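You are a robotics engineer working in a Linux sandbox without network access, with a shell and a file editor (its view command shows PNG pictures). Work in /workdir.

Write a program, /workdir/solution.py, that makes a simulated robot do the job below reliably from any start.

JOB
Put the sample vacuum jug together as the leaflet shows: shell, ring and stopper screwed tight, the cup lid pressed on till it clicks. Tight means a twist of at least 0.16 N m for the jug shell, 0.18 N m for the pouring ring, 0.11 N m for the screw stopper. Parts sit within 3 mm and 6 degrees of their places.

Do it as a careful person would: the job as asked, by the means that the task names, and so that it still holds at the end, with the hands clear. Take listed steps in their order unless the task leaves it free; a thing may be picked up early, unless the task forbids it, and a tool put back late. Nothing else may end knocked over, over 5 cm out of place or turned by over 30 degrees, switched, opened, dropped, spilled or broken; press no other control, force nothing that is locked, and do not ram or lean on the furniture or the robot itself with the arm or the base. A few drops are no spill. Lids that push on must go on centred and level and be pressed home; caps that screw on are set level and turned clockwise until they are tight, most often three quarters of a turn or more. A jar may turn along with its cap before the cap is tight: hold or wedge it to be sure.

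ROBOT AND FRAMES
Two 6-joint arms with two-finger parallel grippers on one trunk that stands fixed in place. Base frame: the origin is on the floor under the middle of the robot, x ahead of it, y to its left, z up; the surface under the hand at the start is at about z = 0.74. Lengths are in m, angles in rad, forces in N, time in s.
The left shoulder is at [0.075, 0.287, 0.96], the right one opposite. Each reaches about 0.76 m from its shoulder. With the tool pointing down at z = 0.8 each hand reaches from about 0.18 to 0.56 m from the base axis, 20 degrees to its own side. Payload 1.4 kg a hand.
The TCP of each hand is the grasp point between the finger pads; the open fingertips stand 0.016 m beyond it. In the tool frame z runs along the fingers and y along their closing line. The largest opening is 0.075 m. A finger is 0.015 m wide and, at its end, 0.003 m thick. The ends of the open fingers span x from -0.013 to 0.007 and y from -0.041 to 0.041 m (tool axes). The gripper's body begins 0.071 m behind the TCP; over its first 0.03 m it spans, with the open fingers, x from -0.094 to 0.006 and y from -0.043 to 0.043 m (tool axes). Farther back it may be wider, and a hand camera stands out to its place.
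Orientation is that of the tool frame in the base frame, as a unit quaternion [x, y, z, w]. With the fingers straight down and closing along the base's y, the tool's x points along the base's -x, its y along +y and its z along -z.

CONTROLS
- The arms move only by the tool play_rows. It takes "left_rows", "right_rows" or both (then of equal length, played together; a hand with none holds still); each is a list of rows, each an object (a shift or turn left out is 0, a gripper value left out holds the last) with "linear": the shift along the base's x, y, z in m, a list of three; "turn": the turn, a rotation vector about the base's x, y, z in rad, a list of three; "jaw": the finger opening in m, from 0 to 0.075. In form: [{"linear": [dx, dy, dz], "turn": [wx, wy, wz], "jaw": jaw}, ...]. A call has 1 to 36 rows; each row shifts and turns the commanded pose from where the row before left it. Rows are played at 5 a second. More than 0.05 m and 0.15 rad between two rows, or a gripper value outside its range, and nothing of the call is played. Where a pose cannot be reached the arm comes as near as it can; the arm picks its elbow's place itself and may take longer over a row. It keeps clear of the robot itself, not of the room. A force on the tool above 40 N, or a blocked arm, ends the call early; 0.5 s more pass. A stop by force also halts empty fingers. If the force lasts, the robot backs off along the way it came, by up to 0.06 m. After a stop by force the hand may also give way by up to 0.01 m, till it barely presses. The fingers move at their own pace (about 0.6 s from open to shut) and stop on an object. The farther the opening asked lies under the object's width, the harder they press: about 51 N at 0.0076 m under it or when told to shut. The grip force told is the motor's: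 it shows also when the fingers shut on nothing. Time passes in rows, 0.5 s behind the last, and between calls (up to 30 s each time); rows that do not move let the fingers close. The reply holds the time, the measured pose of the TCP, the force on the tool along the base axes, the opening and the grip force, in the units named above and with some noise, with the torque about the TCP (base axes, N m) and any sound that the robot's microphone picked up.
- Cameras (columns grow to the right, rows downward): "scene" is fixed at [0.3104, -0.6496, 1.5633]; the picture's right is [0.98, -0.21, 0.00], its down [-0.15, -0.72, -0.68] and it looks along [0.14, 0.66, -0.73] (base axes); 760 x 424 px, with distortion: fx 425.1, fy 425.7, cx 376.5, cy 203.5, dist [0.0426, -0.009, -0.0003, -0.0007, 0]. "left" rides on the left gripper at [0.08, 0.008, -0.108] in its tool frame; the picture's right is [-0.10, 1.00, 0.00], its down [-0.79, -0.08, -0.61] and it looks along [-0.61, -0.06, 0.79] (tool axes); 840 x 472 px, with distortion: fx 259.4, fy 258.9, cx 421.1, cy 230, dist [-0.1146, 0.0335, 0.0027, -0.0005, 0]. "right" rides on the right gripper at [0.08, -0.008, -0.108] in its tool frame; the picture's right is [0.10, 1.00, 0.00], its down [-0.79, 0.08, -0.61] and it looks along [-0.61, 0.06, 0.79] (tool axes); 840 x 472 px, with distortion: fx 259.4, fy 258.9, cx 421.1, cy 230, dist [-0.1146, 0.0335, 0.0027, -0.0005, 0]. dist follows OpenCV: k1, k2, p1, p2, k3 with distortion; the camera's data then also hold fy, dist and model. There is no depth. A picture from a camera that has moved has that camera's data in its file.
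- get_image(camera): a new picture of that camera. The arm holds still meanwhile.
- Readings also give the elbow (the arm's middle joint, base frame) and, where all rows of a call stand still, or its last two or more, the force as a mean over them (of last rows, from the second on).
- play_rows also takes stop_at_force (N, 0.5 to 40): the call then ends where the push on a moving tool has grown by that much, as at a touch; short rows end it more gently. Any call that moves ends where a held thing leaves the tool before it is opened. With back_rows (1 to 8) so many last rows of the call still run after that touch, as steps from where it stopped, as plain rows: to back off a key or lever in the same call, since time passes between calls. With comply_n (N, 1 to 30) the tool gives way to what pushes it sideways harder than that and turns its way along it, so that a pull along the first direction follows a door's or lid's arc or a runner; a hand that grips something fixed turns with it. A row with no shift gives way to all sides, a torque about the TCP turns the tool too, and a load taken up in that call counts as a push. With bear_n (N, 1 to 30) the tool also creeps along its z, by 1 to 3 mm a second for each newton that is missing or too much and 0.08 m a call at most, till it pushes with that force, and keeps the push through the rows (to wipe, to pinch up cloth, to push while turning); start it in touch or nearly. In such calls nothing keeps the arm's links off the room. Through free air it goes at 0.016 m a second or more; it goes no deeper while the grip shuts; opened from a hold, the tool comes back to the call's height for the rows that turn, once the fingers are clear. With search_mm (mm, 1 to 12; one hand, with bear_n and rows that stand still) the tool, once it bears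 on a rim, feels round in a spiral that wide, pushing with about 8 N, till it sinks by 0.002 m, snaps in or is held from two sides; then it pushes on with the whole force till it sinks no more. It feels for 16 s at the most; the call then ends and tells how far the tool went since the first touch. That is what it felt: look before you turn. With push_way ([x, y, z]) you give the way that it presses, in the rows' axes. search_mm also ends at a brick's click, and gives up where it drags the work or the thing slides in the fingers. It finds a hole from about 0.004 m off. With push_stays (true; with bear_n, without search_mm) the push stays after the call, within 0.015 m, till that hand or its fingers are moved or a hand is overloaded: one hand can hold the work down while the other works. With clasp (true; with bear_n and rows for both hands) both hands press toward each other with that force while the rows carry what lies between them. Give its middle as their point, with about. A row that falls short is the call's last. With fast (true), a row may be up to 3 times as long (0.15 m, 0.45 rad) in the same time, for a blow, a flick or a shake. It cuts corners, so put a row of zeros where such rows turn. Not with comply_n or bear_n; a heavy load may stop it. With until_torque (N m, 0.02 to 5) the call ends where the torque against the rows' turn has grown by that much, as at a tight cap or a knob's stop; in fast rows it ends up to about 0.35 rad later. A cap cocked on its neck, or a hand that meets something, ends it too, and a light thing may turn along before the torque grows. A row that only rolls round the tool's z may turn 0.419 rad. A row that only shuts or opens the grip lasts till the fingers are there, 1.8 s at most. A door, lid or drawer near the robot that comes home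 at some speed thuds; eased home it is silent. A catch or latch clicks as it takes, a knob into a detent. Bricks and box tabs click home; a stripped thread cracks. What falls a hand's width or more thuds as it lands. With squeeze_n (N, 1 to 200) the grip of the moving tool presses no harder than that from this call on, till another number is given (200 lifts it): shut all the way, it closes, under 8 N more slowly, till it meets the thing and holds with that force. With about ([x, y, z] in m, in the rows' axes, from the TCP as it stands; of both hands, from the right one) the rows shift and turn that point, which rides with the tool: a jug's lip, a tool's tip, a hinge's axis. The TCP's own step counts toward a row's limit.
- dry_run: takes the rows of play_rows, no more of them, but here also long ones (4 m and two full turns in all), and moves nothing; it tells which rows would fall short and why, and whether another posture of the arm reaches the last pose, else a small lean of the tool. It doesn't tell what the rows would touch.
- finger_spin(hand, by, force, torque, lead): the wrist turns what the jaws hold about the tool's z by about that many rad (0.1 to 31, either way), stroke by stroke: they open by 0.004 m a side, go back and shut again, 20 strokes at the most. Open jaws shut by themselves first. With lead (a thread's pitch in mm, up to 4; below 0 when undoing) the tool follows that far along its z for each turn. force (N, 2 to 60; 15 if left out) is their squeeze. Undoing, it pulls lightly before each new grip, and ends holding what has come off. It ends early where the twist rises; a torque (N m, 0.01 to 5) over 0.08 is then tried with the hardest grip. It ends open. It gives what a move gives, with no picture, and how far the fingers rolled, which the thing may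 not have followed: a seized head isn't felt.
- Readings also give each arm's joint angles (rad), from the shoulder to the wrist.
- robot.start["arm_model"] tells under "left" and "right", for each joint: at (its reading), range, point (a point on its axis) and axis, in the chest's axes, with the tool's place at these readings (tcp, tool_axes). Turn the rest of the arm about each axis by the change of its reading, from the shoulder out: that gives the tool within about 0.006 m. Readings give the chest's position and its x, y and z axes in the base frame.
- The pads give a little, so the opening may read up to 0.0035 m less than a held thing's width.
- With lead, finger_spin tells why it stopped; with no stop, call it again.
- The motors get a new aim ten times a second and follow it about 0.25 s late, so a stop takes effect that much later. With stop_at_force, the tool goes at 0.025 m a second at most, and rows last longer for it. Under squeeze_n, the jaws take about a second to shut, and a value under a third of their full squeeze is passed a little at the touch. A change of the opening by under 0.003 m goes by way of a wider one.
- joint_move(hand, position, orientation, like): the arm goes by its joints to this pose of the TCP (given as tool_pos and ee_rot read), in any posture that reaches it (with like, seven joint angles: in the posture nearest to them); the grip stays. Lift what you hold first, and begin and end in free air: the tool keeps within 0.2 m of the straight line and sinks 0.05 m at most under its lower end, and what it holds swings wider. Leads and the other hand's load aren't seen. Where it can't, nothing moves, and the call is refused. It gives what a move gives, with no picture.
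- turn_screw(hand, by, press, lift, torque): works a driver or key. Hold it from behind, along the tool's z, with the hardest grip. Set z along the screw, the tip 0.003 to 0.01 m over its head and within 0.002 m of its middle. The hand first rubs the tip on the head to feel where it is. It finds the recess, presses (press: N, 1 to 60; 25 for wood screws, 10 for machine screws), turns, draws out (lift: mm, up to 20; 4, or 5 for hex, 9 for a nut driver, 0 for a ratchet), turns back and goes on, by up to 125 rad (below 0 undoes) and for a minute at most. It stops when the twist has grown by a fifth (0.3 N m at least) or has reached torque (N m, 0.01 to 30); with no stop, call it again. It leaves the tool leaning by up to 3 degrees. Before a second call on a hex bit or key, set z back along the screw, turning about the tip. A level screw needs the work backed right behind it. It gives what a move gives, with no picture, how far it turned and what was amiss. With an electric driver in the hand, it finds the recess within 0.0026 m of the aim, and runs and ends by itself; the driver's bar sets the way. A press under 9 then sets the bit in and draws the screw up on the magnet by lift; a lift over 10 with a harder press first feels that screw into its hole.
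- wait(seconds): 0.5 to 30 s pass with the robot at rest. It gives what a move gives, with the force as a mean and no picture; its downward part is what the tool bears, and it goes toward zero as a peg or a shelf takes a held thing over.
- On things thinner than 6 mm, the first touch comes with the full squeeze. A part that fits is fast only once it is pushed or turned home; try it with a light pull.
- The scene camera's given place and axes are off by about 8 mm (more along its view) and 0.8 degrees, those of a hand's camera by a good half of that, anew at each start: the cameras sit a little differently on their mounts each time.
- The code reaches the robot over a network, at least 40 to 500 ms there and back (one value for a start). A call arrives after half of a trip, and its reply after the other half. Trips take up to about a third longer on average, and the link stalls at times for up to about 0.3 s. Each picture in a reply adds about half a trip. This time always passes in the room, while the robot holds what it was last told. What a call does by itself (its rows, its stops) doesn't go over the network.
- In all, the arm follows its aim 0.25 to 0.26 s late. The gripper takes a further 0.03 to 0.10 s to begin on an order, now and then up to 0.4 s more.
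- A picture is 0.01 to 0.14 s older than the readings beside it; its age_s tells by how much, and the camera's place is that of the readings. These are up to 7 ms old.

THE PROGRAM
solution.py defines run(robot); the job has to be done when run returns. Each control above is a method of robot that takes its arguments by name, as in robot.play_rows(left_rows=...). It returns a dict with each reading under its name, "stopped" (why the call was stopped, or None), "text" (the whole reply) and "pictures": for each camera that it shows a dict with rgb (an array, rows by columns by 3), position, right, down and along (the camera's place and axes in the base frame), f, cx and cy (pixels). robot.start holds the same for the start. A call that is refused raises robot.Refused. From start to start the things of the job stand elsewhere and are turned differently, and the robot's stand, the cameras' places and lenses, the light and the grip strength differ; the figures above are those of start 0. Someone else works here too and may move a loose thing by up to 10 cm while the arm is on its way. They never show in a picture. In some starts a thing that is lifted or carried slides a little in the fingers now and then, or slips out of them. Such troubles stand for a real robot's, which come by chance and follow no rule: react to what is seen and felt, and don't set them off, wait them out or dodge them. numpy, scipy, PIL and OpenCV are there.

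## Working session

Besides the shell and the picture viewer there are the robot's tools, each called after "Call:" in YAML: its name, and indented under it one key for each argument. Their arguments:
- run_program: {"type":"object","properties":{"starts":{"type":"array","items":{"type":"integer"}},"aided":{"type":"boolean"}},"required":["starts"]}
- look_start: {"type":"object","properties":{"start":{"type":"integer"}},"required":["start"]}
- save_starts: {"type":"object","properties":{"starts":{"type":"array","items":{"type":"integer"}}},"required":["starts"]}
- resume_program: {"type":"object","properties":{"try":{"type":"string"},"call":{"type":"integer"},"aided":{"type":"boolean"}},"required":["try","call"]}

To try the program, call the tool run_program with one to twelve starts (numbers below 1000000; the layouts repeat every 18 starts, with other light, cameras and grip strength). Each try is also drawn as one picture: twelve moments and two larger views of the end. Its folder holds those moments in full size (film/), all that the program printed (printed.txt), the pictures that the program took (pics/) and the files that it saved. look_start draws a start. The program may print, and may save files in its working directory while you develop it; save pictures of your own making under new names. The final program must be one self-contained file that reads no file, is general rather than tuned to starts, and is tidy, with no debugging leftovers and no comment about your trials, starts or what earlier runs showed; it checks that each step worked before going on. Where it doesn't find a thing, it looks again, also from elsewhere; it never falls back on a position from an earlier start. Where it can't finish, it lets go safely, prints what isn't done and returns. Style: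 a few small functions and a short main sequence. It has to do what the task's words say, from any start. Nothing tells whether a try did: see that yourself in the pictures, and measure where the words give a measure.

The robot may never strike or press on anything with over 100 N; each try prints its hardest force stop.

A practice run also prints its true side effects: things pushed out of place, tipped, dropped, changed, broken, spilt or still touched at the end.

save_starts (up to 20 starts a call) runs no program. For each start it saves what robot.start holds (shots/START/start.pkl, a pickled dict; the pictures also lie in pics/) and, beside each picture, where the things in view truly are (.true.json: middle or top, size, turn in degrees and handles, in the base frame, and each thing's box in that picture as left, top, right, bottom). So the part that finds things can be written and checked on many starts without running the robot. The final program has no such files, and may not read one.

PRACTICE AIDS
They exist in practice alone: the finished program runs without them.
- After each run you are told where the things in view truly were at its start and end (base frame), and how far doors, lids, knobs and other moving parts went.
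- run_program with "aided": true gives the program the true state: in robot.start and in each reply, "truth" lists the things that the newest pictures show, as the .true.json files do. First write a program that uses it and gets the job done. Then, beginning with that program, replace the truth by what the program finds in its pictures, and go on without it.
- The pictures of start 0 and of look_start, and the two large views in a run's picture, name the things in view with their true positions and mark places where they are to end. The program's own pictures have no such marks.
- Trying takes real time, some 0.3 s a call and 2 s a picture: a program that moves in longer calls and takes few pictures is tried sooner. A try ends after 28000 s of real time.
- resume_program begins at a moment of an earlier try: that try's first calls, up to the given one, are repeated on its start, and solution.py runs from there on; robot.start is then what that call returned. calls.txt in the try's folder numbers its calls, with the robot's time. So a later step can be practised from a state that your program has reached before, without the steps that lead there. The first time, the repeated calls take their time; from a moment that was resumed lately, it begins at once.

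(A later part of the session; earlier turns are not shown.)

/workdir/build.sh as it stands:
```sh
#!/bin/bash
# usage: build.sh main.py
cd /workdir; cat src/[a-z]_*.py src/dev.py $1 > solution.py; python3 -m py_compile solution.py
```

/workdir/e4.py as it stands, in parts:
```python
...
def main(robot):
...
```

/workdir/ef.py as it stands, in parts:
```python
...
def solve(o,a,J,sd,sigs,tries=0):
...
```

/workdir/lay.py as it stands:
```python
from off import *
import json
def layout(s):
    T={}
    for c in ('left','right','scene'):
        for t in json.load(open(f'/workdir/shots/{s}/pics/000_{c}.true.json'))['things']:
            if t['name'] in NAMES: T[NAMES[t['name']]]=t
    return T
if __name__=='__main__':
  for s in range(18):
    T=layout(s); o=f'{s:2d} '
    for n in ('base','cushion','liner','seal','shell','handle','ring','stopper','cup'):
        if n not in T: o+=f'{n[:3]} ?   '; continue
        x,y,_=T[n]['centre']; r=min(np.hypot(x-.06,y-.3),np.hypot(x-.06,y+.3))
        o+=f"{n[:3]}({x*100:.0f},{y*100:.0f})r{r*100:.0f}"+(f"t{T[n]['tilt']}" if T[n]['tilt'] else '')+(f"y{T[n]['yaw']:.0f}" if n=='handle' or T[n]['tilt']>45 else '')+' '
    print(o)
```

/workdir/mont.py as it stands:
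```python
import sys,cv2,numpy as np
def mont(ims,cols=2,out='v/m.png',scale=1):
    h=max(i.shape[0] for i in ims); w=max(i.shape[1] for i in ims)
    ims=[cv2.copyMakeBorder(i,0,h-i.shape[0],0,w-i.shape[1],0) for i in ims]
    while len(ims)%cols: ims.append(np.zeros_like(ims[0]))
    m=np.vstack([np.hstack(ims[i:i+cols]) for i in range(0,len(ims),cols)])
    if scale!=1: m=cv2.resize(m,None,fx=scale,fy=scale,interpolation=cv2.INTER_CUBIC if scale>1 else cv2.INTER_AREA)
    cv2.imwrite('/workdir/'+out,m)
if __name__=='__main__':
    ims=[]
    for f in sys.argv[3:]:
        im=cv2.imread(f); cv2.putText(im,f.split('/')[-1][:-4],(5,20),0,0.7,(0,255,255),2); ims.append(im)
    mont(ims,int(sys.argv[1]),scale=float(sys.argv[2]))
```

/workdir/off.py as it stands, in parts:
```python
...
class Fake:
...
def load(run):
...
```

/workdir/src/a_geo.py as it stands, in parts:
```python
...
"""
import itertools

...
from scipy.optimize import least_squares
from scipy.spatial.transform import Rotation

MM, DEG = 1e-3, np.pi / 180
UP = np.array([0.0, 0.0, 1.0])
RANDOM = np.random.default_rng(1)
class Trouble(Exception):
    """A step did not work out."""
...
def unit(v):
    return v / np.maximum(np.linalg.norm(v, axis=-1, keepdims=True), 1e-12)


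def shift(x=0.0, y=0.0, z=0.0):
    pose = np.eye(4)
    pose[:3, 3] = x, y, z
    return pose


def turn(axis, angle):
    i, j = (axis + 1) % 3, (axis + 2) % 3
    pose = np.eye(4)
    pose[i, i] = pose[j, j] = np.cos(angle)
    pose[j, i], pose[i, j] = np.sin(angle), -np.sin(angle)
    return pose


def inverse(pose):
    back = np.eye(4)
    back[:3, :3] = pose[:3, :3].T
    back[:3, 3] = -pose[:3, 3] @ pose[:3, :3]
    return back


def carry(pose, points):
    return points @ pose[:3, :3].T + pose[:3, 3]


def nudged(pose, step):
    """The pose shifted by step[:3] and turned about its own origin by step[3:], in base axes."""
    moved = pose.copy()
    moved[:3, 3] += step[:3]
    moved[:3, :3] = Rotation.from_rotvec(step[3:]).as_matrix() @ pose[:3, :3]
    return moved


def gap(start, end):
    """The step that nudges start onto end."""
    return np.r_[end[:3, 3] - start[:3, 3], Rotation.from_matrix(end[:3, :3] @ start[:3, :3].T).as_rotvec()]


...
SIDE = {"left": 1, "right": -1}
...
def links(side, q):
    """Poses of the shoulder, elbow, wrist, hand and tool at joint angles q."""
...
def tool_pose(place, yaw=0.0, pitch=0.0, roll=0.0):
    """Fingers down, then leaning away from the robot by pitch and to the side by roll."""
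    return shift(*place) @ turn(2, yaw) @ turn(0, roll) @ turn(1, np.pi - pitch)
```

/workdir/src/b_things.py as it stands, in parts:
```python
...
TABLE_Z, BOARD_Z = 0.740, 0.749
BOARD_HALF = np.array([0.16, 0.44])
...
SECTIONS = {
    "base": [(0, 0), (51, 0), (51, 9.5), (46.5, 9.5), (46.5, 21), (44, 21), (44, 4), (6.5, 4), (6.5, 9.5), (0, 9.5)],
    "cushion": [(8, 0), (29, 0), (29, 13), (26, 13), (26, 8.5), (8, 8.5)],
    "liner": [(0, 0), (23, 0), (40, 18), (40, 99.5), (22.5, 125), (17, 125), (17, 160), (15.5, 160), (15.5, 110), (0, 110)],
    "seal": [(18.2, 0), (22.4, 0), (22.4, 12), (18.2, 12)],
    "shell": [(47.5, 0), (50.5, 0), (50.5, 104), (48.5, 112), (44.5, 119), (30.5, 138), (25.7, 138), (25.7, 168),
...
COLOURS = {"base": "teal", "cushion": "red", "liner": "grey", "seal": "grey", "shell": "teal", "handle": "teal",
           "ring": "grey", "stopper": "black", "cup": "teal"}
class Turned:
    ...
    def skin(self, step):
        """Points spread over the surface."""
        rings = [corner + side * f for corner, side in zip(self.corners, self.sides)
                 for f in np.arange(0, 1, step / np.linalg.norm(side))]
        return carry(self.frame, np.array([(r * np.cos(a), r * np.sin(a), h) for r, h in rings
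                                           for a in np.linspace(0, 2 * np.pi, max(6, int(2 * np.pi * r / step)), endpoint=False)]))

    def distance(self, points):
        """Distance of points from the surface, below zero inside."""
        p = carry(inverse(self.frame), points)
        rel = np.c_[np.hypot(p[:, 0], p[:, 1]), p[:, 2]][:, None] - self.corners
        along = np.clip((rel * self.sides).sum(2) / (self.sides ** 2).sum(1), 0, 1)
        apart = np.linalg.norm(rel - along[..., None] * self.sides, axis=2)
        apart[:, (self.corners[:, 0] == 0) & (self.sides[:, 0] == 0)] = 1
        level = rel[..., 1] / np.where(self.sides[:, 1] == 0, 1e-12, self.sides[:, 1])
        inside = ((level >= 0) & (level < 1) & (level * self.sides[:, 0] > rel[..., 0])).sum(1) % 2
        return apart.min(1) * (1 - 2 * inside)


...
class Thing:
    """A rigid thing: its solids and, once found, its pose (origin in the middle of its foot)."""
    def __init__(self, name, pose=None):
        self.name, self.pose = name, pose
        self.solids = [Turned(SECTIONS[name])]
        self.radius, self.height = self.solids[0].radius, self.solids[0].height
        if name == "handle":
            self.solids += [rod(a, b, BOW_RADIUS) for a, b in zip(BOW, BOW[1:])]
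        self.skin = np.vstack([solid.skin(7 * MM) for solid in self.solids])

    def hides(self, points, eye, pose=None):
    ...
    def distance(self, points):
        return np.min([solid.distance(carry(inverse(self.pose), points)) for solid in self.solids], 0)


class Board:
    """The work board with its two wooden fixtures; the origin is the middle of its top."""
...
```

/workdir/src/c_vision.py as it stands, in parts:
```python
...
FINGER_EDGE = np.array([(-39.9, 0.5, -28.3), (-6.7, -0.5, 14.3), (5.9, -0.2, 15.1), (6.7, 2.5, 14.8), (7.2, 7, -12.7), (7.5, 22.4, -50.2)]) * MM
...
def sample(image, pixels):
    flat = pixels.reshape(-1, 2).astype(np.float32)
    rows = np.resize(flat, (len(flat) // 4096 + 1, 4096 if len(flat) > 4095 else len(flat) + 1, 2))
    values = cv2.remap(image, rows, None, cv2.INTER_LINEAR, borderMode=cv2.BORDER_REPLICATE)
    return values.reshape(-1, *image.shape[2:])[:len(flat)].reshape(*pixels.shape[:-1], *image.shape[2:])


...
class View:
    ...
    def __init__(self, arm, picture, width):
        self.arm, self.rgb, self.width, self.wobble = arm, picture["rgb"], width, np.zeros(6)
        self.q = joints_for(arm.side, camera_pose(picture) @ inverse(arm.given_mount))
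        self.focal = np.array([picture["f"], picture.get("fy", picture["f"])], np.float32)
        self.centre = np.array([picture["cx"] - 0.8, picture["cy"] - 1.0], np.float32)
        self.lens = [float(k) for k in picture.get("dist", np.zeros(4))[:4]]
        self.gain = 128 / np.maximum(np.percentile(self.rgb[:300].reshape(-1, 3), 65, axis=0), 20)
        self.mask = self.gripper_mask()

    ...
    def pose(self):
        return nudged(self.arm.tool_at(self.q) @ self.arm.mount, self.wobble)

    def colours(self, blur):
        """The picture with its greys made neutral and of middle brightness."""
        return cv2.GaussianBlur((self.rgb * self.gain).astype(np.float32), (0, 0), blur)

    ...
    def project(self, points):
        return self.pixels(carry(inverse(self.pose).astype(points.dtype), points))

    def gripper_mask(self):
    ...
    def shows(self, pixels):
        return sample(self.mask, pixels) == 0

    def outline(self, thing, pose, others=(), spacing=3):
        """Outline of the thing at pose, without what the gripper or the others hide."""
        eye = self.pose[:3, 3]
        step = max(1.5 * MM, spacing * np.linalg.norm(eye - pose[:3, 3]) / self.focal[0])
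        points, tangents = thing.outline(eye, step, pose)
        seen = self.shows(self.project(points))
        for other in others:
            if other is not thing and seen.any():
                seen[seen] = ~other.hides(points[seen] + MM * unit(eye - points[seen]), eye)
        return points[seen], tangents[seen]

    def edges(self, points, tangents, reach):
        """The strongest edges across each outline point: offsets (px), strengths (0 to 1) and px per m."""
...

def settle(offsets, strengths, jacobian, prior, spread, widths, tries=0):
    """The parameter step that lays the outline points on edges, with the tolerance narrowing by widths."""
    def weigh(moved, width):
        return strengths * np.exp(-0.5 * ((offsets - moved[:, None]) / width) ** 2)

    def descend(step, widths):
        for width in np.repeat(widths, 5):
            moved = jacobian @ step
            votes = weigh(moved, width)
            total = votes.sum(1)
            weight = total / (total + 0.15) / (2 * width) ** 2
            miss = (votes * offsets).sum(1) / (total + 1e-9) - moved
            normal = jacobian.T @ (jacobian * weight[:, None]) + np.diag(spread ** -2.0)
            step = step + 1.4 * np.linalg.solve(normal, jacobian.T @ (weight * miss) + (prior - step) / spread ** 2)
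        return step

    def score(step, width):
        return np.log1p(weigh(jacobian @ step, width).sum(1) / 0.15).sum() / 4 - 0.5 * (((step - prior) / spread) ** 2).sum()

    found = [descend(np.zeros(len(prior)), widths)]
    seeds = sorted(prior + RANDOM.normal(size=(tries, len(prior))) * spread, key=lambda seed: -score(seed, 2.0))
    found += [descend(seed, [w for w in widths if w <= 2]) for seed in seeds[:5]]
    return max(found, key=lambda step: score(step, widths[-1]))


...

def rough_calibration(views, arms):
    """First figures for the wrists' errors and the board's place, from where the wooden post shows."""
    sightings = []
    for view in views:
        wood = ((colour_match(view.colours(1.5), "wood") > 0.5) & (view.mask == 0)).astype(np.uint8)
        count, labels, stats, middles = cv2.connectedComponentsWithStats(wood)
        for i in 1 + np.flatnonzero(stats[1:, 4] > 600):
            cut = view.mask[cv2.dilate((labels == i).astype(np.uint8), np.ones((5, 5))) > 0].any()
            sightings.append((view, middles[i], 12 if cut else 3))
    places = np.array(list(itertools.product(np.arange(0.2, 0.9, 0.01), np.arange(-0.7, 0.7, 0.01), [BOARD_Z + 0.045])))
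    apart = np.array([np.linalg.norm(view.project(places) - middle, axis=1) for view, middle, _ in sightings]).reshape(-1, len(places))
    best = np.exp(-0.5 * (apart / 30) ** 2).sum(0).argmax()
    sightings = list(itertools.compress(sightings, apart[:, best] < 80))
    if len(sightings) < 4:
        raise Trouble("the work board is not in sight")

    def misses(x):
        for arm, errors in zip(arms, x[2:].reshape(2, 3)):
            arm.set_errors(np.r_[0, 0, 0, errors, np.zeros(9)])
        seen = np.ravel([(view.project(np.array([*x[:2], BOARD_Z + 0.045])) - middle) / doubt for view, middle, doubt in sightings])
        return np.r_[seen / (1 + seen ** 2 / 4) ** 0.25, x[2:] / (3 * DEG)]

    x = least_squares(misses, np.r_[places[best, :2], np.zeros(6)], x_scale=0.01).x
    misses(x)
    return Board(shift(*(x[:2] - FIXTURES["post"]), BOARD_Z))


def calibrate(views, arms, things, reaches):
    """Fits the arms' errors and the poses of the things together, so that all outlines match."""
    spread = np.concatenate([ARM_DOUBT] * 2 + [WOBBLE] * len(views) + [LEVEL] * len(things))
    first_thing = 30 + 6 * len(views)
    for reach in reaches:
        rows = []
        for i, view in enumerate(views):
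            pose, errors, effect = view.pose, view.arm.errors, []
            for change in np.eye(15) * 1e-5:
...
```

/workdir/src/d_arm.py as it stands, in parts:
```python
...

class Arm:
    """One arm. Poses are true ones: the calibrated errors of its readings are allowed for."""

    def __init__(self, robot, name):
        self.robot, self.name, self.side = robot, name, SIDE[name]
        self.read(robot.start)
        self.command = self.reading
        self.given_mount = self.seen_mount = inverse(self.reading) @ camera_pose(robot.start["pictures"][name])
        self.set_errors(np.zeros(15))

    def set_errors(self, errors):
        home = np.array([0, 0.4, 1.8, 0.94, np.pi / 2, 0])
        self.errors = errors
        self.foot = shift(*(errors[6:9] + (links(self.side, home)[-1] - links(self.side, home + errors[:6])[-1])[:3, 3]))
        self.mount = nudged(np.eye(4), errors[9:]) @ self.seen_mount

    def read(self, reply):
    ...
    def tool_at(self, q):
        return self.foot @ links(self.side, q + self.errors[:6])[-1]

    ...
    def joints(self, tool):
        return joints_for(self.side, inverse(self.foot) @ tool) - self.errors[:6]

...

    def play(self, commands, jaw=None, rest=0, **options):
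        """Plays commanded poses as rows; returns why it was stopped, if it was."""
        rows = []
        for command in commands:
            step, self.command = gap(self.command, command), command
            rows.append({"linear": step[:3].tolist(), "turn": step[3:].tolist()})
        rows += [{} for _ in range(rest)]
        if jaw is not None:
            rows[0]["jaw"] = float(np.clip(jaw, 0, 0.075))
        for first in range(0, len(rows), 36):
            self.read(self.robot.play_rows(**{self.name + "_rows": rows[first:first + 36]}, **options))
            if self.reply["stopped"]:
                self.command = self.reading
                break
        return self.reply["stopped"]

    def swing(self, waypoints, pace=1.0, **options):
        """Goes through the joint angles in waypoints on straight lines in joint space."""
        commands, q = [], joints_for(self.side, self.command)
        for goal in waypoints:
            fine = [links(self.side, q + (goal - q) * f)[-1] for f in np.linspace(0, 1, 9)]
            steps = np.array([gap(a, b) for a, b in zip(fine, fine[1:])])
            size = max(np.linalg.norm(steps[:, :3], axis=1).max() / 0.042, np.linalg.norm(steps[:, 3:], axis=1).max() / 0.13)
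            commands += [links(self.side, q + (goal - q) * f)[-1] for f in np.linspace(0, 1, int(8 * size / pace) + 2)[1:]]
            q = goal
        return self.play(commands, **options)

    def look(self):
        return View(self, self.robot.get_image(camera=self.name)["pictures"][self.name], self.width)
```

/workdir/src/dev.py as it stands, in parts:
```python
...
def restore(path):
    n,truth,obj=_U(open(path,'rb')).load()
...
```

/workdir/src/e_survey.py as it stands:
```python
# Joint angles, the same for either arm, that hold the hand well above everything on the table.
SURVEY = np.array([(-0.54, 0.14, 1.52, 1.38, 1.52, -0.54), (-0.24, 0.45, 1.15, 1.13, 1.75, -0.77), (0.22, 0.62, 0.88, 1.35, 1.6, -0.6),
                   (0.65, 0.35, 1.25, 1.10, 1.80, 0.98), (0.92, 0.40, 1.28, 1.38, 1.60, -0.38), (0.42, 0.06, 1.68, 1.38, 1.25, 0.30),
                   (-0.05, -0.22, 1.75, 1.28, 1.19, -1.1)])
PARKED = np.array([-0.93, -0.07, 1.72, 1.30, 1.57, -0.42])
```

```bash
cd /workdir && cat > t6.py <<'EOF'
from off import *
exec(open('src/dev.py').read())
arms,views,board=restore('runs/005_start20/ck_survey.pkl')
print(board.pose[:3,3])
# side-on slices: warp all views on candidate planes to find leaflet plane and platform height
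def warp(P):
    acc=[];
    for v in views:
        u=v.project(P); ok=v.shows(u); g=sample(v.colours(0.7),u); acc.append(np.where(ok[...,None],g,np.nan))
    return np.array(acc)
best=[]
for x0 in np.arange(0.16,0.24,0.005):
  for sl in np.arange(0.2,1.0,0.05):
    h,y=np.meshgrid(np.arange(0.06,0.2,0.004),np.arange(-0.12,0.1,0.004),indexing='ij')
    P=np.dstack([board.pose[0,3]+x0+sl*h,board.pose[1,3]+y,0.74+h])
    if not best: cols=[v.colours(1.0).mean(2) for v in views]
    A=[]
    for v,c in zip(views,cols):
        u=v.project(P); ok=v.shows(u)
        if ok.mean()>0.5: g=sample(c,u); g=(g-g[ok].mean())/g[ok].std(); A.append(np.where(ok,g,0))
    best.append(((np.mean(A,0)**2).mean(),x0,sl))
best.sort(); print(best[-3:]); _,x0,sl=best[-1]
h,y=np.meshgrid(np.arange(0.35,-0.03,-0.001),np.arange(0.3,-0.3,-0.001),indexing='ij')
im=np.nan_to_num(np.nanmedian(warp(np.dstack([board.pose[0,3]+x0+sl*h,board.pose[1,3]+y,0.74+h])),0)).clip(0,255).astype('uint8')[:,:,::-1]
x,y=np.meshgrid(np.arange(0.9,-0.05,-0.002),np.arange(0.8,-0.8,-0.002),indexing='ij')
im2=np.nan_to_num(np.nanmedian(warp(np.dstack([x,y,0.74+0*x])),0)).clip(0,255).astype('uint8')[:,:,::-1]
mont([im,im2],2)
EOF
python3 t6.py 2>&1 | grep -v Warn
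```

```text
  im=np.nan_to_num(np.nanmedian(warp(np.dstack([board.pose[0,3]+x0+sl*h,board.pose[1,3]+y,0.74+h])),0)).clip(0,255).astype('uint8')[:,:,::-1]
[ 0.554 -0.08   0.749]
[(np.float32(0.65949017), np.float64(0.19500000000000003), np.float64(0.5499999999999999)), (np.float32(0.6680678), np.float64(0.17), np.float64(0.7499999999999998)), (np.float32(0.68345106), np.float64(0.17500000000000002), np.float64(0.7))]
```

View /workdir/v/m.png

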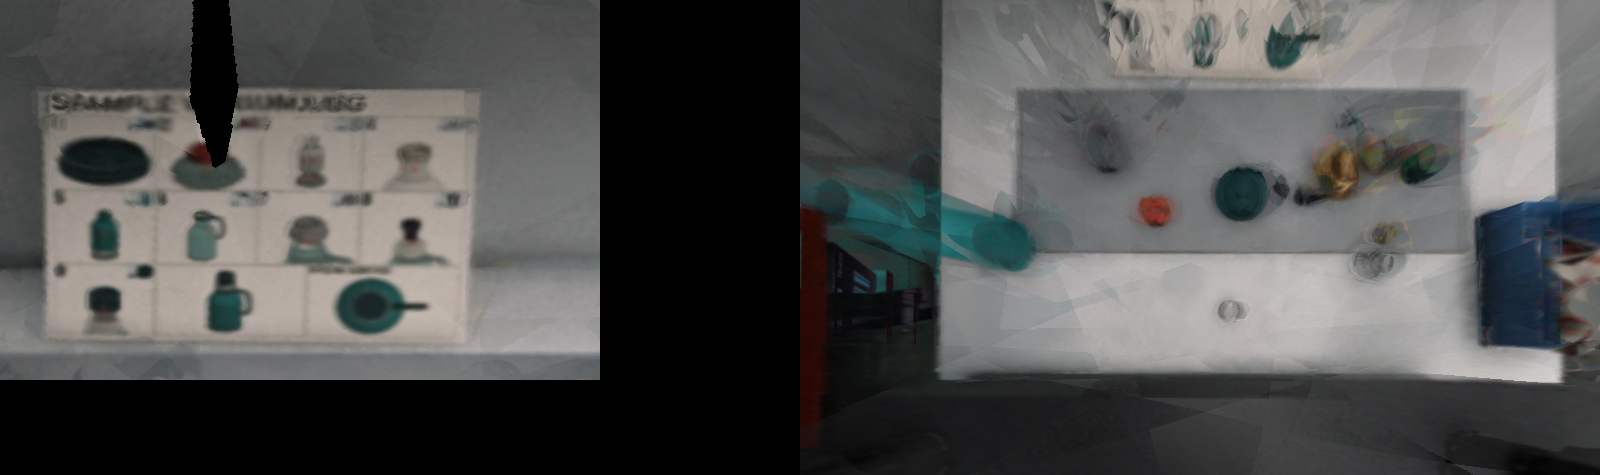

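```bash
cd /workdir
python3 - <<'EOF'
p='/workdir/src/c_vision.py'; s=open(p).read()
a=s.index('def settle('); b=s.index('def rough_calibration(')
s=s[:a]+'''def settle(offsets, strengths, jacobian, prior, reach, tries=0):
    """The step that lays the outline points on edges; it is expected near prior, with a spread of one."""
    def weigh(moved, width):
        return strengths * np.exp(-0.5 * ((offsets - moved[:, None]) / width) ** 2)

    def descend(step, widest):
        for width in np.repeat([w for w in (12, 8, 5, 3, 2, 1.3, 0.8) if w <= widest], 5):
            moved = jacobian @ step
            votes = weigh(moved, width)
            total = votes.sum(1)
            weight = total / (total + 0.15) / (2 * width) ** 2
            miss = (votes * offsets).sum(1) / (total + 1e-9) - moved
            normal = jacobian.T @ (jacobian * weight[:, None]) + np.eye(len(step))
            step = step + 1.4 * np.linalg.solve(normal, jacobian.T @ (weight * miss) + prior - step)
        return step

    def score(step, width):
        return np.log1p(weigh(jacobian @ step, width).sum(1) / 0.15).sum() / 4 - 0.5 * ((step - prior) ** 2).sum()

    seeds = sorted(prior + RANDOM.normal(size=(tries, len(prior))), key=lambda seed: -score(seed, 2.0))
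    found = [descend(np.zeros(len(prior)), reach / 2)] + [descend(seed, 2) for seed in seeds[:5]]
    return max(found, key=lambda step: score(step, 0.8))


def rigid_jacobian(points, gain, origin):
    return np.c_[gain, np.cross(points - origin, gain)]


def doubt(shifts, turns, frame=np.eye(4), origin=None):
    """How far (mm, degrees) a pose at origin may be off along and about the axes of frame, as a matrix of steps."""
    axes, lever = frame[:3, :3], np.zeros(3) if origin is None else origin - frame[:3, 3]
    return np.block([[axes, np.cross(axes.T, lever).T], [np.zeros((3, 3)), axes]]) * np.r_[np.ones(3) * shifts * MM, np.ones(3) * turns * DEG]


def adjust(views, doubts, reaches, others=(), arms=(), tries=0):
    """Moves the things in doubts, within their doubt, until their outlines match the views.

    Each view may wobble a little, and the errors of the arms that are given are fitted along.
    Returns, for each thing, the share of its outline that lies on edges.
    """
    things, starts = list(doubts), [thing.pose for thing in doubts]
    first_view, first_thing = 15 * len(arms), 15 * len(arms) + 6 * len(views)
    state = np.concatenate([arm.errors / ARM_DOUBT for arm in arms] + [view.wobble / view.doubt for view in views] + [np.zeros(6 * len(things))])
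    for reach in reaches:
        rows = []
        for i, view in enumerate(views):
            effect = view.effect() * ARM_DOUBT if arms else None
            for j, thing in enumerate(things):
                points, tangents = view.outline(thing, thing.pose, [*things, *others], 5 if arms else 3)
                if len(points) > 5:
                    offsets, strengths, gain = view.edges(points, tangents, reach)
                    jacobian, camera = np.zeros((len(points), len(state))), -rigid_jacobian(points, gain, view.pose[:3, 3])
                    if arms:
                        jacobian[:, 15 * arms.index(view.arm):][:, :15] = camera @ effect
                    jacobian[:, first_view + 6 * i:][:, :6] = camera * view.doubt
                    jacobian[:, first_thing + 6 * j:][:, :6] = rigid_jacobian(points, gain, thing.pose[:3, 3]) @ doubts[thing]
                    rows.append((offsets, strengths, jacobian, np.full((len(points), 1), j)))
        if not rows:
            return dict.fromkeys(things, 0.0)
        offsets, strengths, jacobian, owners = (np.vstack(column) for column in zip(*rows))
        step = settle(offsets, strengths, jacobian, -state, reach, tries * (reach > 4))
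        state = state + step
        for arm, errors in zip(arms, state[:first_view].reshape(-1, 15)):
            arm.set_errors(errors * ARM_DOUBT)
        for view, wobble in zip(views, state[first_view:first_thing].reshape(-1, 6)):
            view.wobble = wobble * view.doubt
        for thing, start, change in zip(things, starts, state[first_thing:].reshape(-1, 6)):
            thing.pose = nudged(start, doubts[thing] @ change)
    hits = (strengths * (np.abs(offsets - (jacobian @ step)[:, None]) < 1.0)).max(1)
    return {thing: hits[owners[:, 0] == j].sum() / ((owners == j).sum() + 10) for j, thing in enumerate(things)}


# ---------------------------------------------------------------- calibrating the arms

# Doubt in an arm's joint zeros, its foot, and its camera's place and axes relative to the fingers.
ARM_DOUBT = np.r_[np.array([1, 1, 1, 4, 4, 4]) * DEG, np.array([3, 3, 3, 0.3, 0.3, 0.3]) * MM, np.full(3, 0.3 * DEG)]
MOUNT_DOUBT = np.r_[np.array([3, 3, 8]) * MM, np.full(3, 0.3 * DEG)]
WOBBLE = np.r_[np.full(3, 0.4 * MM), np.full(3, 0.08 * DEG)]


def fit_mount(arm, views):
    """Finds where the camera sits on the gripper from the edges of the fingers in its pictures."""
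    lines = [(a * (1, side, 1), b * (1, side, 1)) for side in (1, -1)
             for a, b in itertools.pairwise(FINGER_EDGE + (0, views[0].width / 2, 0))]
    points, tangents = np.array([(a + (b - a) * f, unit(b - a)) for a, b in lines
                                 for f in np.linspace(0.15, 0.85, 2 + int(np.linalg.norm(b - a) / 0.003))]).transpose(1, 0, 2)
    state = np.zeros(6)
    for view in views:
        view.mask[:] = 0
    for reach, tries in ((24, 600), (6, 0), (3, 0)):
        rows = []
        for view in views:
            tool, camera = arm.tool_at(view.q), view.pose
            offsets, strengths, gain = view.edges(carry(tool, points), tangents @ tool[:3, :3].T, reach)
            rows.append((offsets, strengths, -rigid_jacobian(carry(inverse(arm.mount), points), gain @ camera[:3, :3], 0) * MOUNT_DOUBT))
        state = state + settle(*(np.vstack(column) for column in zip(*rows)), -state, reach, tries)
        arm.mount = arm.seen_mount = arm.given_mount @ nudged(np.eye(4), state * MOUNT_DOUBT)
    for view in views:
        view.mask = view.gripper_mask()


'''+s[b:s.index('def calibrate(')]
s=s.replace('''        self.arm, self.rgb, self.width, self.wobble = arm, picture["rgb"], width, np.zeros(6)
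''','''        self.arm, self.rgb, self.width = arm, picture["rgb"], width
        self.wobble, self.doubt = np.zeros(6), WOBBLE
''')
s=s.replace('''    def colours(self, blur):''','''    def effect(self):
        """How the camera's pose changes with each of the arm's errors."""
        pose, errors, columns = self.pose, self.arm.errors, []
        for change in np.eye(len(errors)) * 1e-5:
            self.arm.set_errors(errors + change)
            columns.append(gap(pose, self.pose) / 1e-5)
        self.arm.set_errors(errors)
        return np.array(columns).T

    def colours(self, blur):''')
s=s.replace('''        for other in others:
            if other is not thing and seen.any():''','''        for other in dict.fromkeys(others):
            if other is not thing and seen.any():''')
open(p,'w').write(s)

p='/workdir/src/d_arm.py'; s=open(p).read()
s=s.replace('''class Arm:
''','''def balls(places, radius):
    return np.c_[np.array(list(places), float), np.full(len(places), radius)] * MM


# The arm as balls (x, y, z, radius), with some room to spare, in the frames of its links.
FINGER_BALLS = np.vstack([balls([(x, 1.5, z) for x, z in ((5, 14), (0, 14), (-5, 14), (5, 7), (-3, 5), (-11, 6))], 1.8),
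                          balls([(x, 3.2, z) for x, z in ((3.5, -2), (-6, -3), (-15, -3), (3.5, -11), (-9, -12), (-23, -12))], 3.5),
                          balls([(x, 7, -25) for x in (1, -14, -30)], 6.5), balls([(x, 10, -40) for x in (-2, -22, -42)], 10),
                          balls([(x, 14, -60) for x in (-4, -30, -55, -80)], 14)])
GRIPPER_BALLS = np.vstack([balls(list(itertools.product((-10, -44, -78), (-34, 0, 34), [-82])), 21),
                           balls([(-44, 0, z) for z in (-110, -140, -170, -195)], 36),
                           balls([(x, 0, -119) for x in (0, 20, 40, 60)], 11), balls([(84, 0, -113)], 27)])
HAND_BALLS = balls([(-58, 0, 0), (-78, 0, 0), (-45, 0, -40)], 42)
FOREARM_BALLS = balls([(0, 0, z) for z in range(0, 260, 42)], 48)


class Arm:
''')
s=s.replace('''        self.command = self.reading
        self.given''','''        self.command, self.trim = self.reading, np.zeros(6)
        self.held, self.grip = None, None
        self.given''')
s=s.replace('''    def play(self, commands''','''    def body(self, q, width):
        """The balls that make up the arm at joint angles q; the fingers' come first."""
        _, elbow, _, hand, tool = (self.foot @ link for link in links(self.side, q + self.errors[:6]))
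        fingers = [(FINGER_BALLS + (0, width / 2, 0, 0)) * (1, side, 1, 1) for side in (1, -1)]
        groups = ((tool, np.vstack([*fingers, GRIPPER_BALLS])), (hand, HAND_BALLS), (elbow, FOREARM_BALLS))
        return np.vstack([np.c_[carry(frame, group[:, :3]), group[:, 3]] for frame, group in groups])

    def play(self, commands''')
s=s.replace('''        if jaw is not None:
            rows[0]''','''        if jaw is not None:
            rows[0]''')
s=s.replace('''                self.command = self.reading
                break
        return self.reply["stopped"]
''','''                self.command, self.trim = self.reading, np.zeros(6)
                break
        if self.held:
            self.held.pose = self.tool @ self.grip
        return self.reply["stopped"]
''')
s=s.replace('''            q = goal
        return self.play(commands, **options)
''','''            q = goal
        self.trim = np.zeros(6)
        return self.play(commands, **options)

    def glide(self, tool, step=0.02, **options):
        """Goes straight to the tool pose, allowing for the trim that servo has found."""
        move = gap(self.command, links(self.side, self.joints(nudged(tool, self.trim)))[-1])
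        count = 1 + int(max(np.linalg.norm(move[:3]) / step, np.linalg.norm(move[3:]) / 0.1))
        return self.play([nudged(self.command, move * (i + 1) / count) for i in range(count)], **options)

    def miss(self, tool, point):
        """The step still to go to the tool pose, for a point in the tool's frame."""
        return gap(self.tool @ shift(*point), tool @ shift(*point))

    def servo(self, tool, point=np.zeros(3), tolerance=0.4 * MM):
        """Goes to the tool pose and trims the command until the soft joints have brought the point there."""
        for attempt in range(9):
            self.glide(tool)
            miss = self.miss(tool, point)
            crooked = np.linalg.norm(miss[3:]) > 0.5 * DEG and attempt < 4
            if np.linalg.norm(miss[:3]) < tolerance and not crooked:
                break
            twist = miss[3:] * crooked
            self.trim = np.clip(self.trim + 0.65 * np.r_[miss[:3] - np.cross(twist, tool[:3, :3] @ point), twist], -TRIM_LIMIT, TRIM_LIMIT)
''')
s=s.replace('''FOREARM_BALLS = balls([(0, 0, z) for z in range(0, 260, 42)], 48)
''','''FOREARM_BALLS = balls([(0, 0, z) for z in range(0, 260, 42)], 48)
TRIM_LIMIT = np.r_[np.full(3, 25 * MM), np.full(3, 5 * DEG)]
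''')
open(p,'w').write(s)
p='/workdir/src/b_things.py'; s=open(p).read()
s=s.replace('''    def distance(self, points):
        return np.min([thing.solids[0].distance(carry(inverse(self.pose @ place), points)) for thing, place in self.fixtures], 0)
''','''    def distance(self, points):
        """Distance from the board and its fixtures, the table, the leaflet behind it and the tub beside it."""
        x, y, z = (carry(inverse(self.pose), points) + (BOARD_Z - TABLE_Z) * UP).T
        board = np.max([np.abs(x) - BOARD_HALF[0], np.abs(y) - BOARD_HALF[1], z - (BOARD_Z - TABLE_Z)], 0)
        leaflet = np.max([(0.172 + 0.7 * z - x) / 1.22, np.abs(y - 0.04) - 0.23, z - 0.27], 0)
        tub = np.max([y + 0.467, x + 0.075, z - 0.1], 0)
        fixtures = [thing.distance(points, self.pose @ place) for thing, place in self.fixtures]
        return np.min([z, board, leaflet, tub, *fixtures], 0)
''')
s=s.replace('''    def distance(self, points):
        return np.min([solid.distance(carry(inverse(self.pose), points)) for solid in self.solids], 0)
''','''    def distance(self, points, pose=None):
        """Distance of points from the surface; a lower bound for those that are far off."""
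        local = carry(inverse(self.pose if pose is None else pose), points)
        apart = np.linalg.norm(local - self.middle, axis=1) - self.size
        near = apart < 0.08
        if near.any():
            apart[near] = np.min([solid.distance(local[near]) for solid in self.solids], 0)
        return apart
''')
s=s.replace('''        self.skin = np.vstack([solid.skin(7 * MM) for solid in self.solids])
''','''        self.skin = np.vstack([solid.skin(self.radius / 3.5) for solid in self.solids])
        self.middle = (self.skin.min(0) + self.skin.max(0)) / 2
        self.size = np.linalg.norm(self.skin - self.middle, axis=1).max()
''')
open(p,'w').write(s)
EOF
cat > t1.py <<'EOF'
from off import *
for run in sys.argv[1:]:
    arms,views,truth,scene=load(run)
    views=views[:14]
    t=time.time()
    for a in arms:
        fit_mount(a,[v for v in views if v.arm is a]); g=gap(np.eye(4),inverse(a.given_mount)@a.mount)
    board=rough_calibration(views,arms)
    m=adjust(views,{board:doubt((20,20,0),(0,0,5))},(24,12,6,3),arms=arms)
    print(run,'fine',(board.pose[:2,3]-truth['board']['centre'][:2])*1e3,np.degrees(np.arctan2(board.pose[1,0],board.pose[0,0])).round(2),m[board],time.time()-t)
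print({n:len(Thing(n).skin) for n in SECTIONS})
EOF
python3 t1.py 004_start0 004_start7 004_start11 004_start14 005_start20
```

```text
004_start0 fine [-2.257 -0.141] 0.08 0.8321951300574765 2.77951979637146
004_start7 fine [-0.839 -0.145] -0.11 0.8481149147043485 3.2147417068481445
004_start11 fine [-1.282  0.725] 0.06 0.8171305206645056 2.396312952041626
004_start14 fine [-1.908  0.134] 0.11 0.809463516499237 2.2848317623138428
005_start20 fine [-1.291  0.163] -0.06 0.7994006487759163 2.021845817565918
{'base': 214, 'cushion': 169, 'liner': 465, 'seal': 114, 'shell': 553, 'handle': 393, 'ring': 239, 'stopper': 318, 'cup': 318, 'post': 298, 'socket': 180}
```

```bash
cd /workdir && python3 - <<'EOF'
p='/workdir/src/d_arm.py'; s=open(p).read()
a=s.index('    def body(self'); b=s.index('    def play(self')
s=s[:a]+'''    def body(self, q, width):
        """The arm at joint angles q as three sets of balls: its gripper, its wrist and forearm, and the rest."""
        shoulder, elbow, _, hand, tool = (self.foot @ link for link in links(self.side, q + self.errors[:6]))
        fingers = [(FINGER_BALLS + (0, width / 2, 0, 0)) * (1, side, 1, 1) for side in (1, -1)]
        gripper, wrist, forearm, upper_arm, column = (np.c_[carry(frame, group[:, :3]), group[:, 3]] for frame, group in (
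            (tool, np.vstack([*fingers, GRIPPER_BALLS])), (hand, WRIST_BALLS), (elbow, LINK_BALLS), (shoulder, LINK_BALLS),
            (shift(0.06, 0.3 * self.side), COLUMN_BALLS)))
        return gripper, np.vstack([wrist, forearm]), np.vstack([upper_arm, column])

'''+s[b:]
s=s.replace('''HAND_BALLS = balls([(-58, 0, 0), (-78, 0, 0), (-45, 0, -40)], 42)
FOREARM_BALLS = balls([(0, 0, z) for z in range(0, 260, 42)], 48)
''','''WRIST_BALLS = balls([(-58, 0, 0), (-78, 0, 0), (-45, 0, -40)], 42)
LINK_BALLS = balls([(0, 0, z) for z in range(0, 260, 42)], 48)
COLUMN_BALLS = balls([(0, 0, z) for z in range(760, 980, 40)], 60)
''')
s=s.replace('''            q = goal
        self.trim''','''            commands.append(commands[-1])
            q = goal
        self.trim''')
open(p,'w').write(s)
p='/workdir/src/b_things.py'; s=open(p).read()
s=s.replace('''        fixtures = [thing.distance(points, self.pose @ place) for thing, place in self.fixtures]
        return np.min([z, board, leaflet, tub, *fixtures], 0)''','''        platform = np.maximum(points[:, 0] - 0.16, z - 0.03)
        fixtures = [thing.distance(points, self.pose @ place) for thing, place in self.fixtures]
        return np.min([z, board, leaflet, tub, platform, *fixtures], 0)''')
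s=s.replace("the table, the leaflet behind it and the tub beside it.","the table, the leaflet behind it, the tub beside it and the robot's platform.")
open(p,'w').write(s)
EOF
mv src/e_survey.py src/e_find.py
cat > src/f_plan.py <<'EOF'
# ---------------------------------------------------------------- planning

# Where each part is held: its width there and how far down the fingers may come (mm).
GRIPS = {"base": (2.5, 12), "cushion": (58, 3), "liner": (34, 137), "seal": (45, 3), "shell": (51.5, 145),
         "handle": (62, 3), "ring": (59, 5), "stopper": (38, 33), "cup": (54, 12)}
PAD = np.array([0, 0, 10 * MM])  # the middle of the fingertips in the tool frame
HOVER = 0.05
Grasp = collections.namedtuple("Grasp", "arm grip width")  # grip: the part's pose in the tool frame


def raised(pose, height):
    return shift(z=height) @ pose


def opening(width):
    return min(width + 0.024, 0.075)


def random_grip(part):
    """A way to hold the part, the width between the fingers, and how poor a hold it is."""
    tilt = RANDOM.choice([RANDOM.uniform(-100, 100), RANDOM.uniform(0, 45)]) * DEG
    width, lowest = np.array(GRIPS[part.name]) * MM
    height = lowest + 5.5 * MM * abs(np.cos(tilt)) + 7 * MM * abs(np.sin(tilt))
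    aside = RANDOM.choice([-45.25, 45.25]) * MM * (part.name == "base")
    tool = turn(2, RANDOM.uniform(-np.pi, np.pi)) @ shift(0, aside, height) @ turn(1, np.pi - tilt) @ shift(*-PAD)
    return inverse(tool), width, ((tilt - 15 * DEG) / (30 * DEG)) ** 2


def strain(arm, tool):
    """How awkward a tool pose is for the arm; infinite out of reach."""
    slack, q = arm.slack(tool), arm.joints(tool)
    return np.inf if slack < 0.07 else 0.03 / slack ** 1.5 + 0.25 * q[5] ** 2 + (q[4] - np.pi / 2) ** 2


def apart(some, others):
    return (cdist(some[:, :3], others[:, :3]) - some[:, 3:] - others[:, 3]).min()


class Bench:
    """The arms and what is known of the things around them."""

    def __init__(self, robot):
        self.robot, self.arms = robot, [Arm(robot, name) for name in SIDE]
        self.board, self.parts, self.jug = None, {}, []

    @property
    def things(self):
        return [self.board, *self.parts.values()]

    def other(self, arm):
        return self.arms[arm is self.arms[0]]

    def clearance(self, arm, q, width, held=None, grip=None, ignore=()):
        """The least distance of the arm at joint angles q, and of what it holds, from everything else."""
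        gripper, forearm, rest = arm.body(q, width)
        if held:
            skin = carry(arm.tool_at(q) @ grip, held.skin)
            gripper = np.vstack([gripper, np.c_[skin, np.zeros(len(skin))]])
        moving, other = np.vstack([gripper, forearm]), self.other(arm)
        distances = [(thing.distance(moving[:, :3]) - moving[:, 3]).min() for thing in self.things if thing is not held and thing not in ignore]
        return min(*distances, apart(gripper, rest), apart(moving, np.vstack(other.body(other.q, other.width))) - 0.01)

    def upright_way(self, grasp, part, pose, height):
        """Whether the open gripper can come straight down on the part at pose, and rise with it by height."""
        arm, grip, width = grasp
        tool, lying = pose @ inverse(grip), part.pose
        part.pose = pose
        free = all(self.clearance(arm, arm.joints(raised(tool, h)), opening(width)) > 0 for h in (0, 0.012, 0.028, HOVER))
        part.pose = lying
        return free and all(self.clearance(arm, arm.joints(raised(tool, h)), opening(width), part, grip, self.jug) > -0.004
                            for h in np.arange(height, 0.02, -0.03))

    def plan(self, part, goals, height=HOVER, arms=None):
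        """The best way to take the part straight to one of the goal poses, which it enters from height above."""
        options = []
        for _ in range(1500):
            grip, width, cost = random_grip(part)
            tool = part.pose @ inverse(grip)
            for arm in (arms or self.arms) if tool[2, 2] < -0.2 else ():
                start = strain(arm, tool)
                if start < np.inf and arm.slack(raised(tool, HOVER)) > 0.03:
                    for goal in goals[RANDOM.choice(len(goals), min(len(goals), 6), replace=False)]:
                        end = strain(arm, goal @ inverse(grip))
                        if end < np.inf:
                            options.append((cost + start + end + strain(arm, raised(goal, height) @ inverse(grip)) / 2, Grasp(arm, grip, width), goal))
        blocked = set()
        for cost, grasp, goal in sorted(options, key=lambda option: option[0])[:1500]:
            key = (grasp.arm, id(grasp.grip))
            if cost == np.inf or key in blocked or not self.upright_way(grasp, part, part.pose, HOVER):
                blocked.add(key)
            elif self.upright_way(grasp, part, goal, height):
                return grasp, goal
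        return None, None

    def travel(self, arm, goal, jaw=None):
        """Takes the arm through free air to the joint angles goal."""
        def clearance(q):
            return self.clearance(arm, q, max(arm.width, jaw or 0), arm.held, arm.grip)

        def free(a, b):
            count = int(np.abs(b - a).max() / 0.04) + 2
            return all(clearance(q) > min(0.02, *(room + 0.04 * np.abs(q - end).max() for end, room in ends))
                       for q in RANDOM.permutation(np.linspace(a, b, count)[1:-1]))

        def ways():
            yield [] if free(start, goal) else None
            outward, inward = [], []
            for spread in np.linspace(0.15, 0.7, 500):
                via = start + (goal - start) * RANDOM.uniform() + spread * RANDOM.normal((0, -0.4, -0.6, 0, 0, 0))
                if arm.slack(arm.tool_at(via)) > 0.05 and np.allclose(arm.joints(arm.tool_at(via)), via) and clearance(via) > 0.03:
                    out, back = free(start, via), free(via, goal)
                    outward, inward = outward + [via] * out, inward + [via] * back
                    yield [via] if out and back else None
                    yield from ([via, end] for end in inward[-6:] if out and free(via, end))
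                    yield from ([first, via] for first in outward[-6:] if back and free(first, via))

        start = arm.q
        ends = [(end, clearance(end) - 0.002) for end in (start, goal)]
        way = next((way for way in ways() if way is not None), None)
        if way is None:
            raise Trouble("no free way for the arm")
        if arm.swing([*way, goal], pace=0.6 if arm.held else 1.0, jaw=jaw):
            raise Trouble("the arm was stopped on its way: " + arm.reply["stopped"])

    def viewpoint(self, arm, point, distance, elevation, keep_off=None):
        """Joint angles at which the arm's camera has a clear sight of point, or None."""
        options, home = [], np.arctan2(point[1] - 0.3 * arm.side, point[0] - 0.06)
        for spread in np.linspace(0.2, 1.5, 400):
            yaw, down, above, farther, twist = RANDOM.normal(size=5) * spread * (0.4, 0.2, 0.1, 0.03, 0.3)
            ray = tool_pose(point, home + yaw, np.pi / 2 - np.clip(elevation + down, 0.1, 1.5)) @ shift(z=-distance - abs(farther))
            tool = ray @ turn(2, twist) @ turn(1, np.clip(0.2 + above, 0, 0.4)) @ shift(*-arm.mount[:3, 3])
            options.append((strain(arm, tool) + (yaw / 0.6) ** 2 + (down / 0.2) ** 2 + (farther / 0.04) ** 2, tool))
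        for cost, tool in sorted(options, key=lambda option: option[0]):
            q, eye = arm.joints(tool), (tool @ arm.mount)[:3, 3]
            if cost < np.inf and self.clearance(arm, q, arm.width) > 0.02:
                sight = np.linspace(eye, point + 0.07 * unit(eye - point), 12)
                blocked = any(thing.distance(sight).min() < 0.012 for thing in self.things)
                if not blocked and (keep_off is None or apart(np.vstack(arm.body(q, arm.width)), keep_off) > 0.02):
                    return q
        return None


EOF
sed -i 's/^import itertools/import collections\nimport itertools/; s/^from scipy.spatial.transform import Rotation/from scipy.spatial.distance import cdist\nfrom scipy.spatial.transform import Rotation/' src/a_geo.py
cat > t7.py <<'EOF'
from lay import *
st=pickle.load(open('shots/0/start.pkl','rb'))
def bench_for(s):
    T=layout(s); b=Bench(Fake(st)); b.board=Board(shift(*T['board']['centre'][:2],BOARD_Z))
    for a in b.arms: a.q=PARKED.copy()
    for n in COLOURS:
        if n=='handle' or n not in T: continue
        t=T[n]; p=Thing(n); c=np.array(t['centre'])
        if t['tilt']>45: p.pose=shift(*c)@turn(2,t['yaw']*DEG)@turn(1,np.pi/2)@shift(z=-p.height/2)
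        else: p.pose=shift(*c)@turn(1,-t['tilt']*DEG)@shift(z=-p.height/2)
        b.parts[n]=p
    return b
if __name__=='__main__':
  for s in range(18):
    b=bench_for(s)
    X=np.array(list(itertools.product(np.arange(0.22,0.335,0.01),np.arange(-0.2,0.2,0.01))))
    r=np.max([np.hypot(X[:,0]-.06,X[:,1]-.3*sd) for sd in (1,-1)],0)
    d=np.min([np.linalg.norm(X-carry(p.pose,p.middle)[:2],axis=1) for n,p in b.parts.items() if n!='base'],0)
    o=''
    for need in (0.10,0.125,0.15):
        i=np.argmin(r+10*(d<need)); o+=f'  need {need}: {X[i]} r{r[i]:.2f} d{d[i]:.2f}'
    print(s,o)
EOF
python3 t7.py
```

```text
0   need 0.1: [0.22 0.  ] r0.34 d0.13  need 0.125: [0.22 0.  ] r0.34 d0.13  need 0.15: [0.22 0.  ] r0.34 d0.13
1   need 0.1: [0.22 0.  ] r0.34 d0.15  need 0.125: [0.22 0.  ] r0.34 d0.15  need 0.15: [0.22 0.  ] r0.34 d0.15
2   need 0.1: [0.22 0.03] r0.37 d0.11  need 0.125: [0.22 0.06] r0.39 d0.13  need 0.15: [0.22 0.08] r0.41 d0.15
3   need 0.1: [0.22 0.  ] r0.34 d0.22  need 0.125: [0.22 0.  ] r0.34 d0.22  need 0.15: [0.22 0.  ] r0.34 d0.22Traceback (most recent call last):
  File "/workdir/t7.py", line 15, in <module>
    b=bench_for(s)
  File "/workdir/t7.py", line 4, in bench_for
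    T=layout(s); b=Bench(Fake(st)); b.board=Board(shift(*T['board']['centre'][:2],BOARD_Z))
                                                         ~^^^^^^^^^
KeyError: 'board'
```

```bash
cd /workdir && python3 - <<'EOF'
p='lay.py'; s=open(p).read()
s=s.replace("    return T\n","    T.setdefault('board',{'centre':[T['base']['centre'][0]+.05,T['base']['centre'][1],.8]})\n    return T\n",1)
open(p,'w').write(s)
EOF
sed -i 's/np.arange(0.22,0.335,0.01)/np.arange(0.26,0.335,0.01)/' t7.py; python3 t7.py
```

```text
0   need 0.1: [0.26 0.03] r0.39 d0.10  need 0.125: [0.26 0.  ] r0.36 d0.09  need 0.15: [0.26 0.  ] r0.36 d0.09
1   need 0.1: [0.26 0.  ] r0.36 d0.12  need 0.125: [ 0.26 -0.03] r0.39 d0.13  need 0.15: [0.26 0.15] r0.49 d0.15
2   need 0.1: [0.26 0.04] r0.39 d0.10  need 0.125: [0.26 0.07] r0.42 d0.13  need 0.15: [0.26 0.1 ] r0.45 d0.16
3   need 0.1: [0.26 0.  ] r0.36 d0.21  need 0.125: [0.26 0.  ] r0.36 d0.21  need 0.15: [0.26 0.  ] r0.36 d0.21
4   need 0.1: [0.26 0.  ] r0.36 d0.16  need 0.125: [0.26 0.  ] r0.36 d0.16  need 0.15: [0.26 0.  ] r0.36 d0.16
5   need 0.1: [0.26 0.  ] r0.36 d0.15  need 0.125: [0.26 0.  ] r0.36 d0.15  need 0.15: [0.26 0.  ] r0.36 d0.15
6   need 0.1: [0.26 0.  ] r0.36 d0.15  need 0.125: [0.26 0.  ] r0.36 d0.15  need 0.15: [0.26 0.  ] r0.36 d0.15
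7   need 0.1: [0.26 0.  ] r0.36 d0.23  need 0.125: [0.26 0.  ] r0.36 d0.23  need 0.15: [0.26 0.  ] r0.36 d0.23
8   need 0.1: [0.26 0.  ] r0.36 d0.12  need 0.125: [0.26 0.01] r0.37 d0.13  need 0.15: [0.26 0.07] r0.42 d0.16
9   need 0.1: [ 0.26 -0.01] r0.37 d0.11  need 0.125: [ 0.26 -0.04] r0.39 d0.13  need 0.15: [ 0.26 -0.07] r0.42 d0.16
10   need 0.1: [0.26 0.  ] r0.36 d0.18  need 0.125: [0.26 0.  ] r0.36 d0.18  need 0.15: [0.26 0.  ] r0.36 d0.18
11   need 0.1: [0.26 0.  ] r0.36 d0.22  need 0.125: [0.26 0.  ] r0.36 d0.22  need 0.15: [0.26 0.  ] r0.36 d0.22
12   need 0.1: [0.26 0.  ] r0.36 d0.15  need 0.125: [0.26 0.  ] r0.36 d0.15  need 0.15: [0.26 0.02] r0.38 d0.15
13   need 0.1: [0.26 0.  ] r0.36 d0.12  need 0.125: [0.26 0.01] r0.37 d0.13  need 0.15: [0.26 0.04] r0.39 d0.16
14   need 0.1: [0.26 0.03] r0.39 d0.10  need 0.125: [0.26 0.06] r0.41 d0.13  need 0.15: [0.26 0.1 ] r0.45 d0.16
15   need 0.1: [0.26 0.08] r0.43 d0.11  need 0.125: [0.26 0.1 ] r0.45 d0.13  need 0.15: [0.26 0.13] r0.47 d0.16
16   need 0.1: [0.26 0.  ] r0.36 d0.18  need 0.125: [0.26 0.  ] r0.36 d0.18  need 0.15: [0.26 0.  ] r0.36 d0.18
17   need 0.1: [0.26 0.  ] r0.36 d0.13  need 0.125: [0.26 0.  ] r0.36 d0.13  need 0.15: [ 0.26 -0.07] r0.42 d0.15
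```

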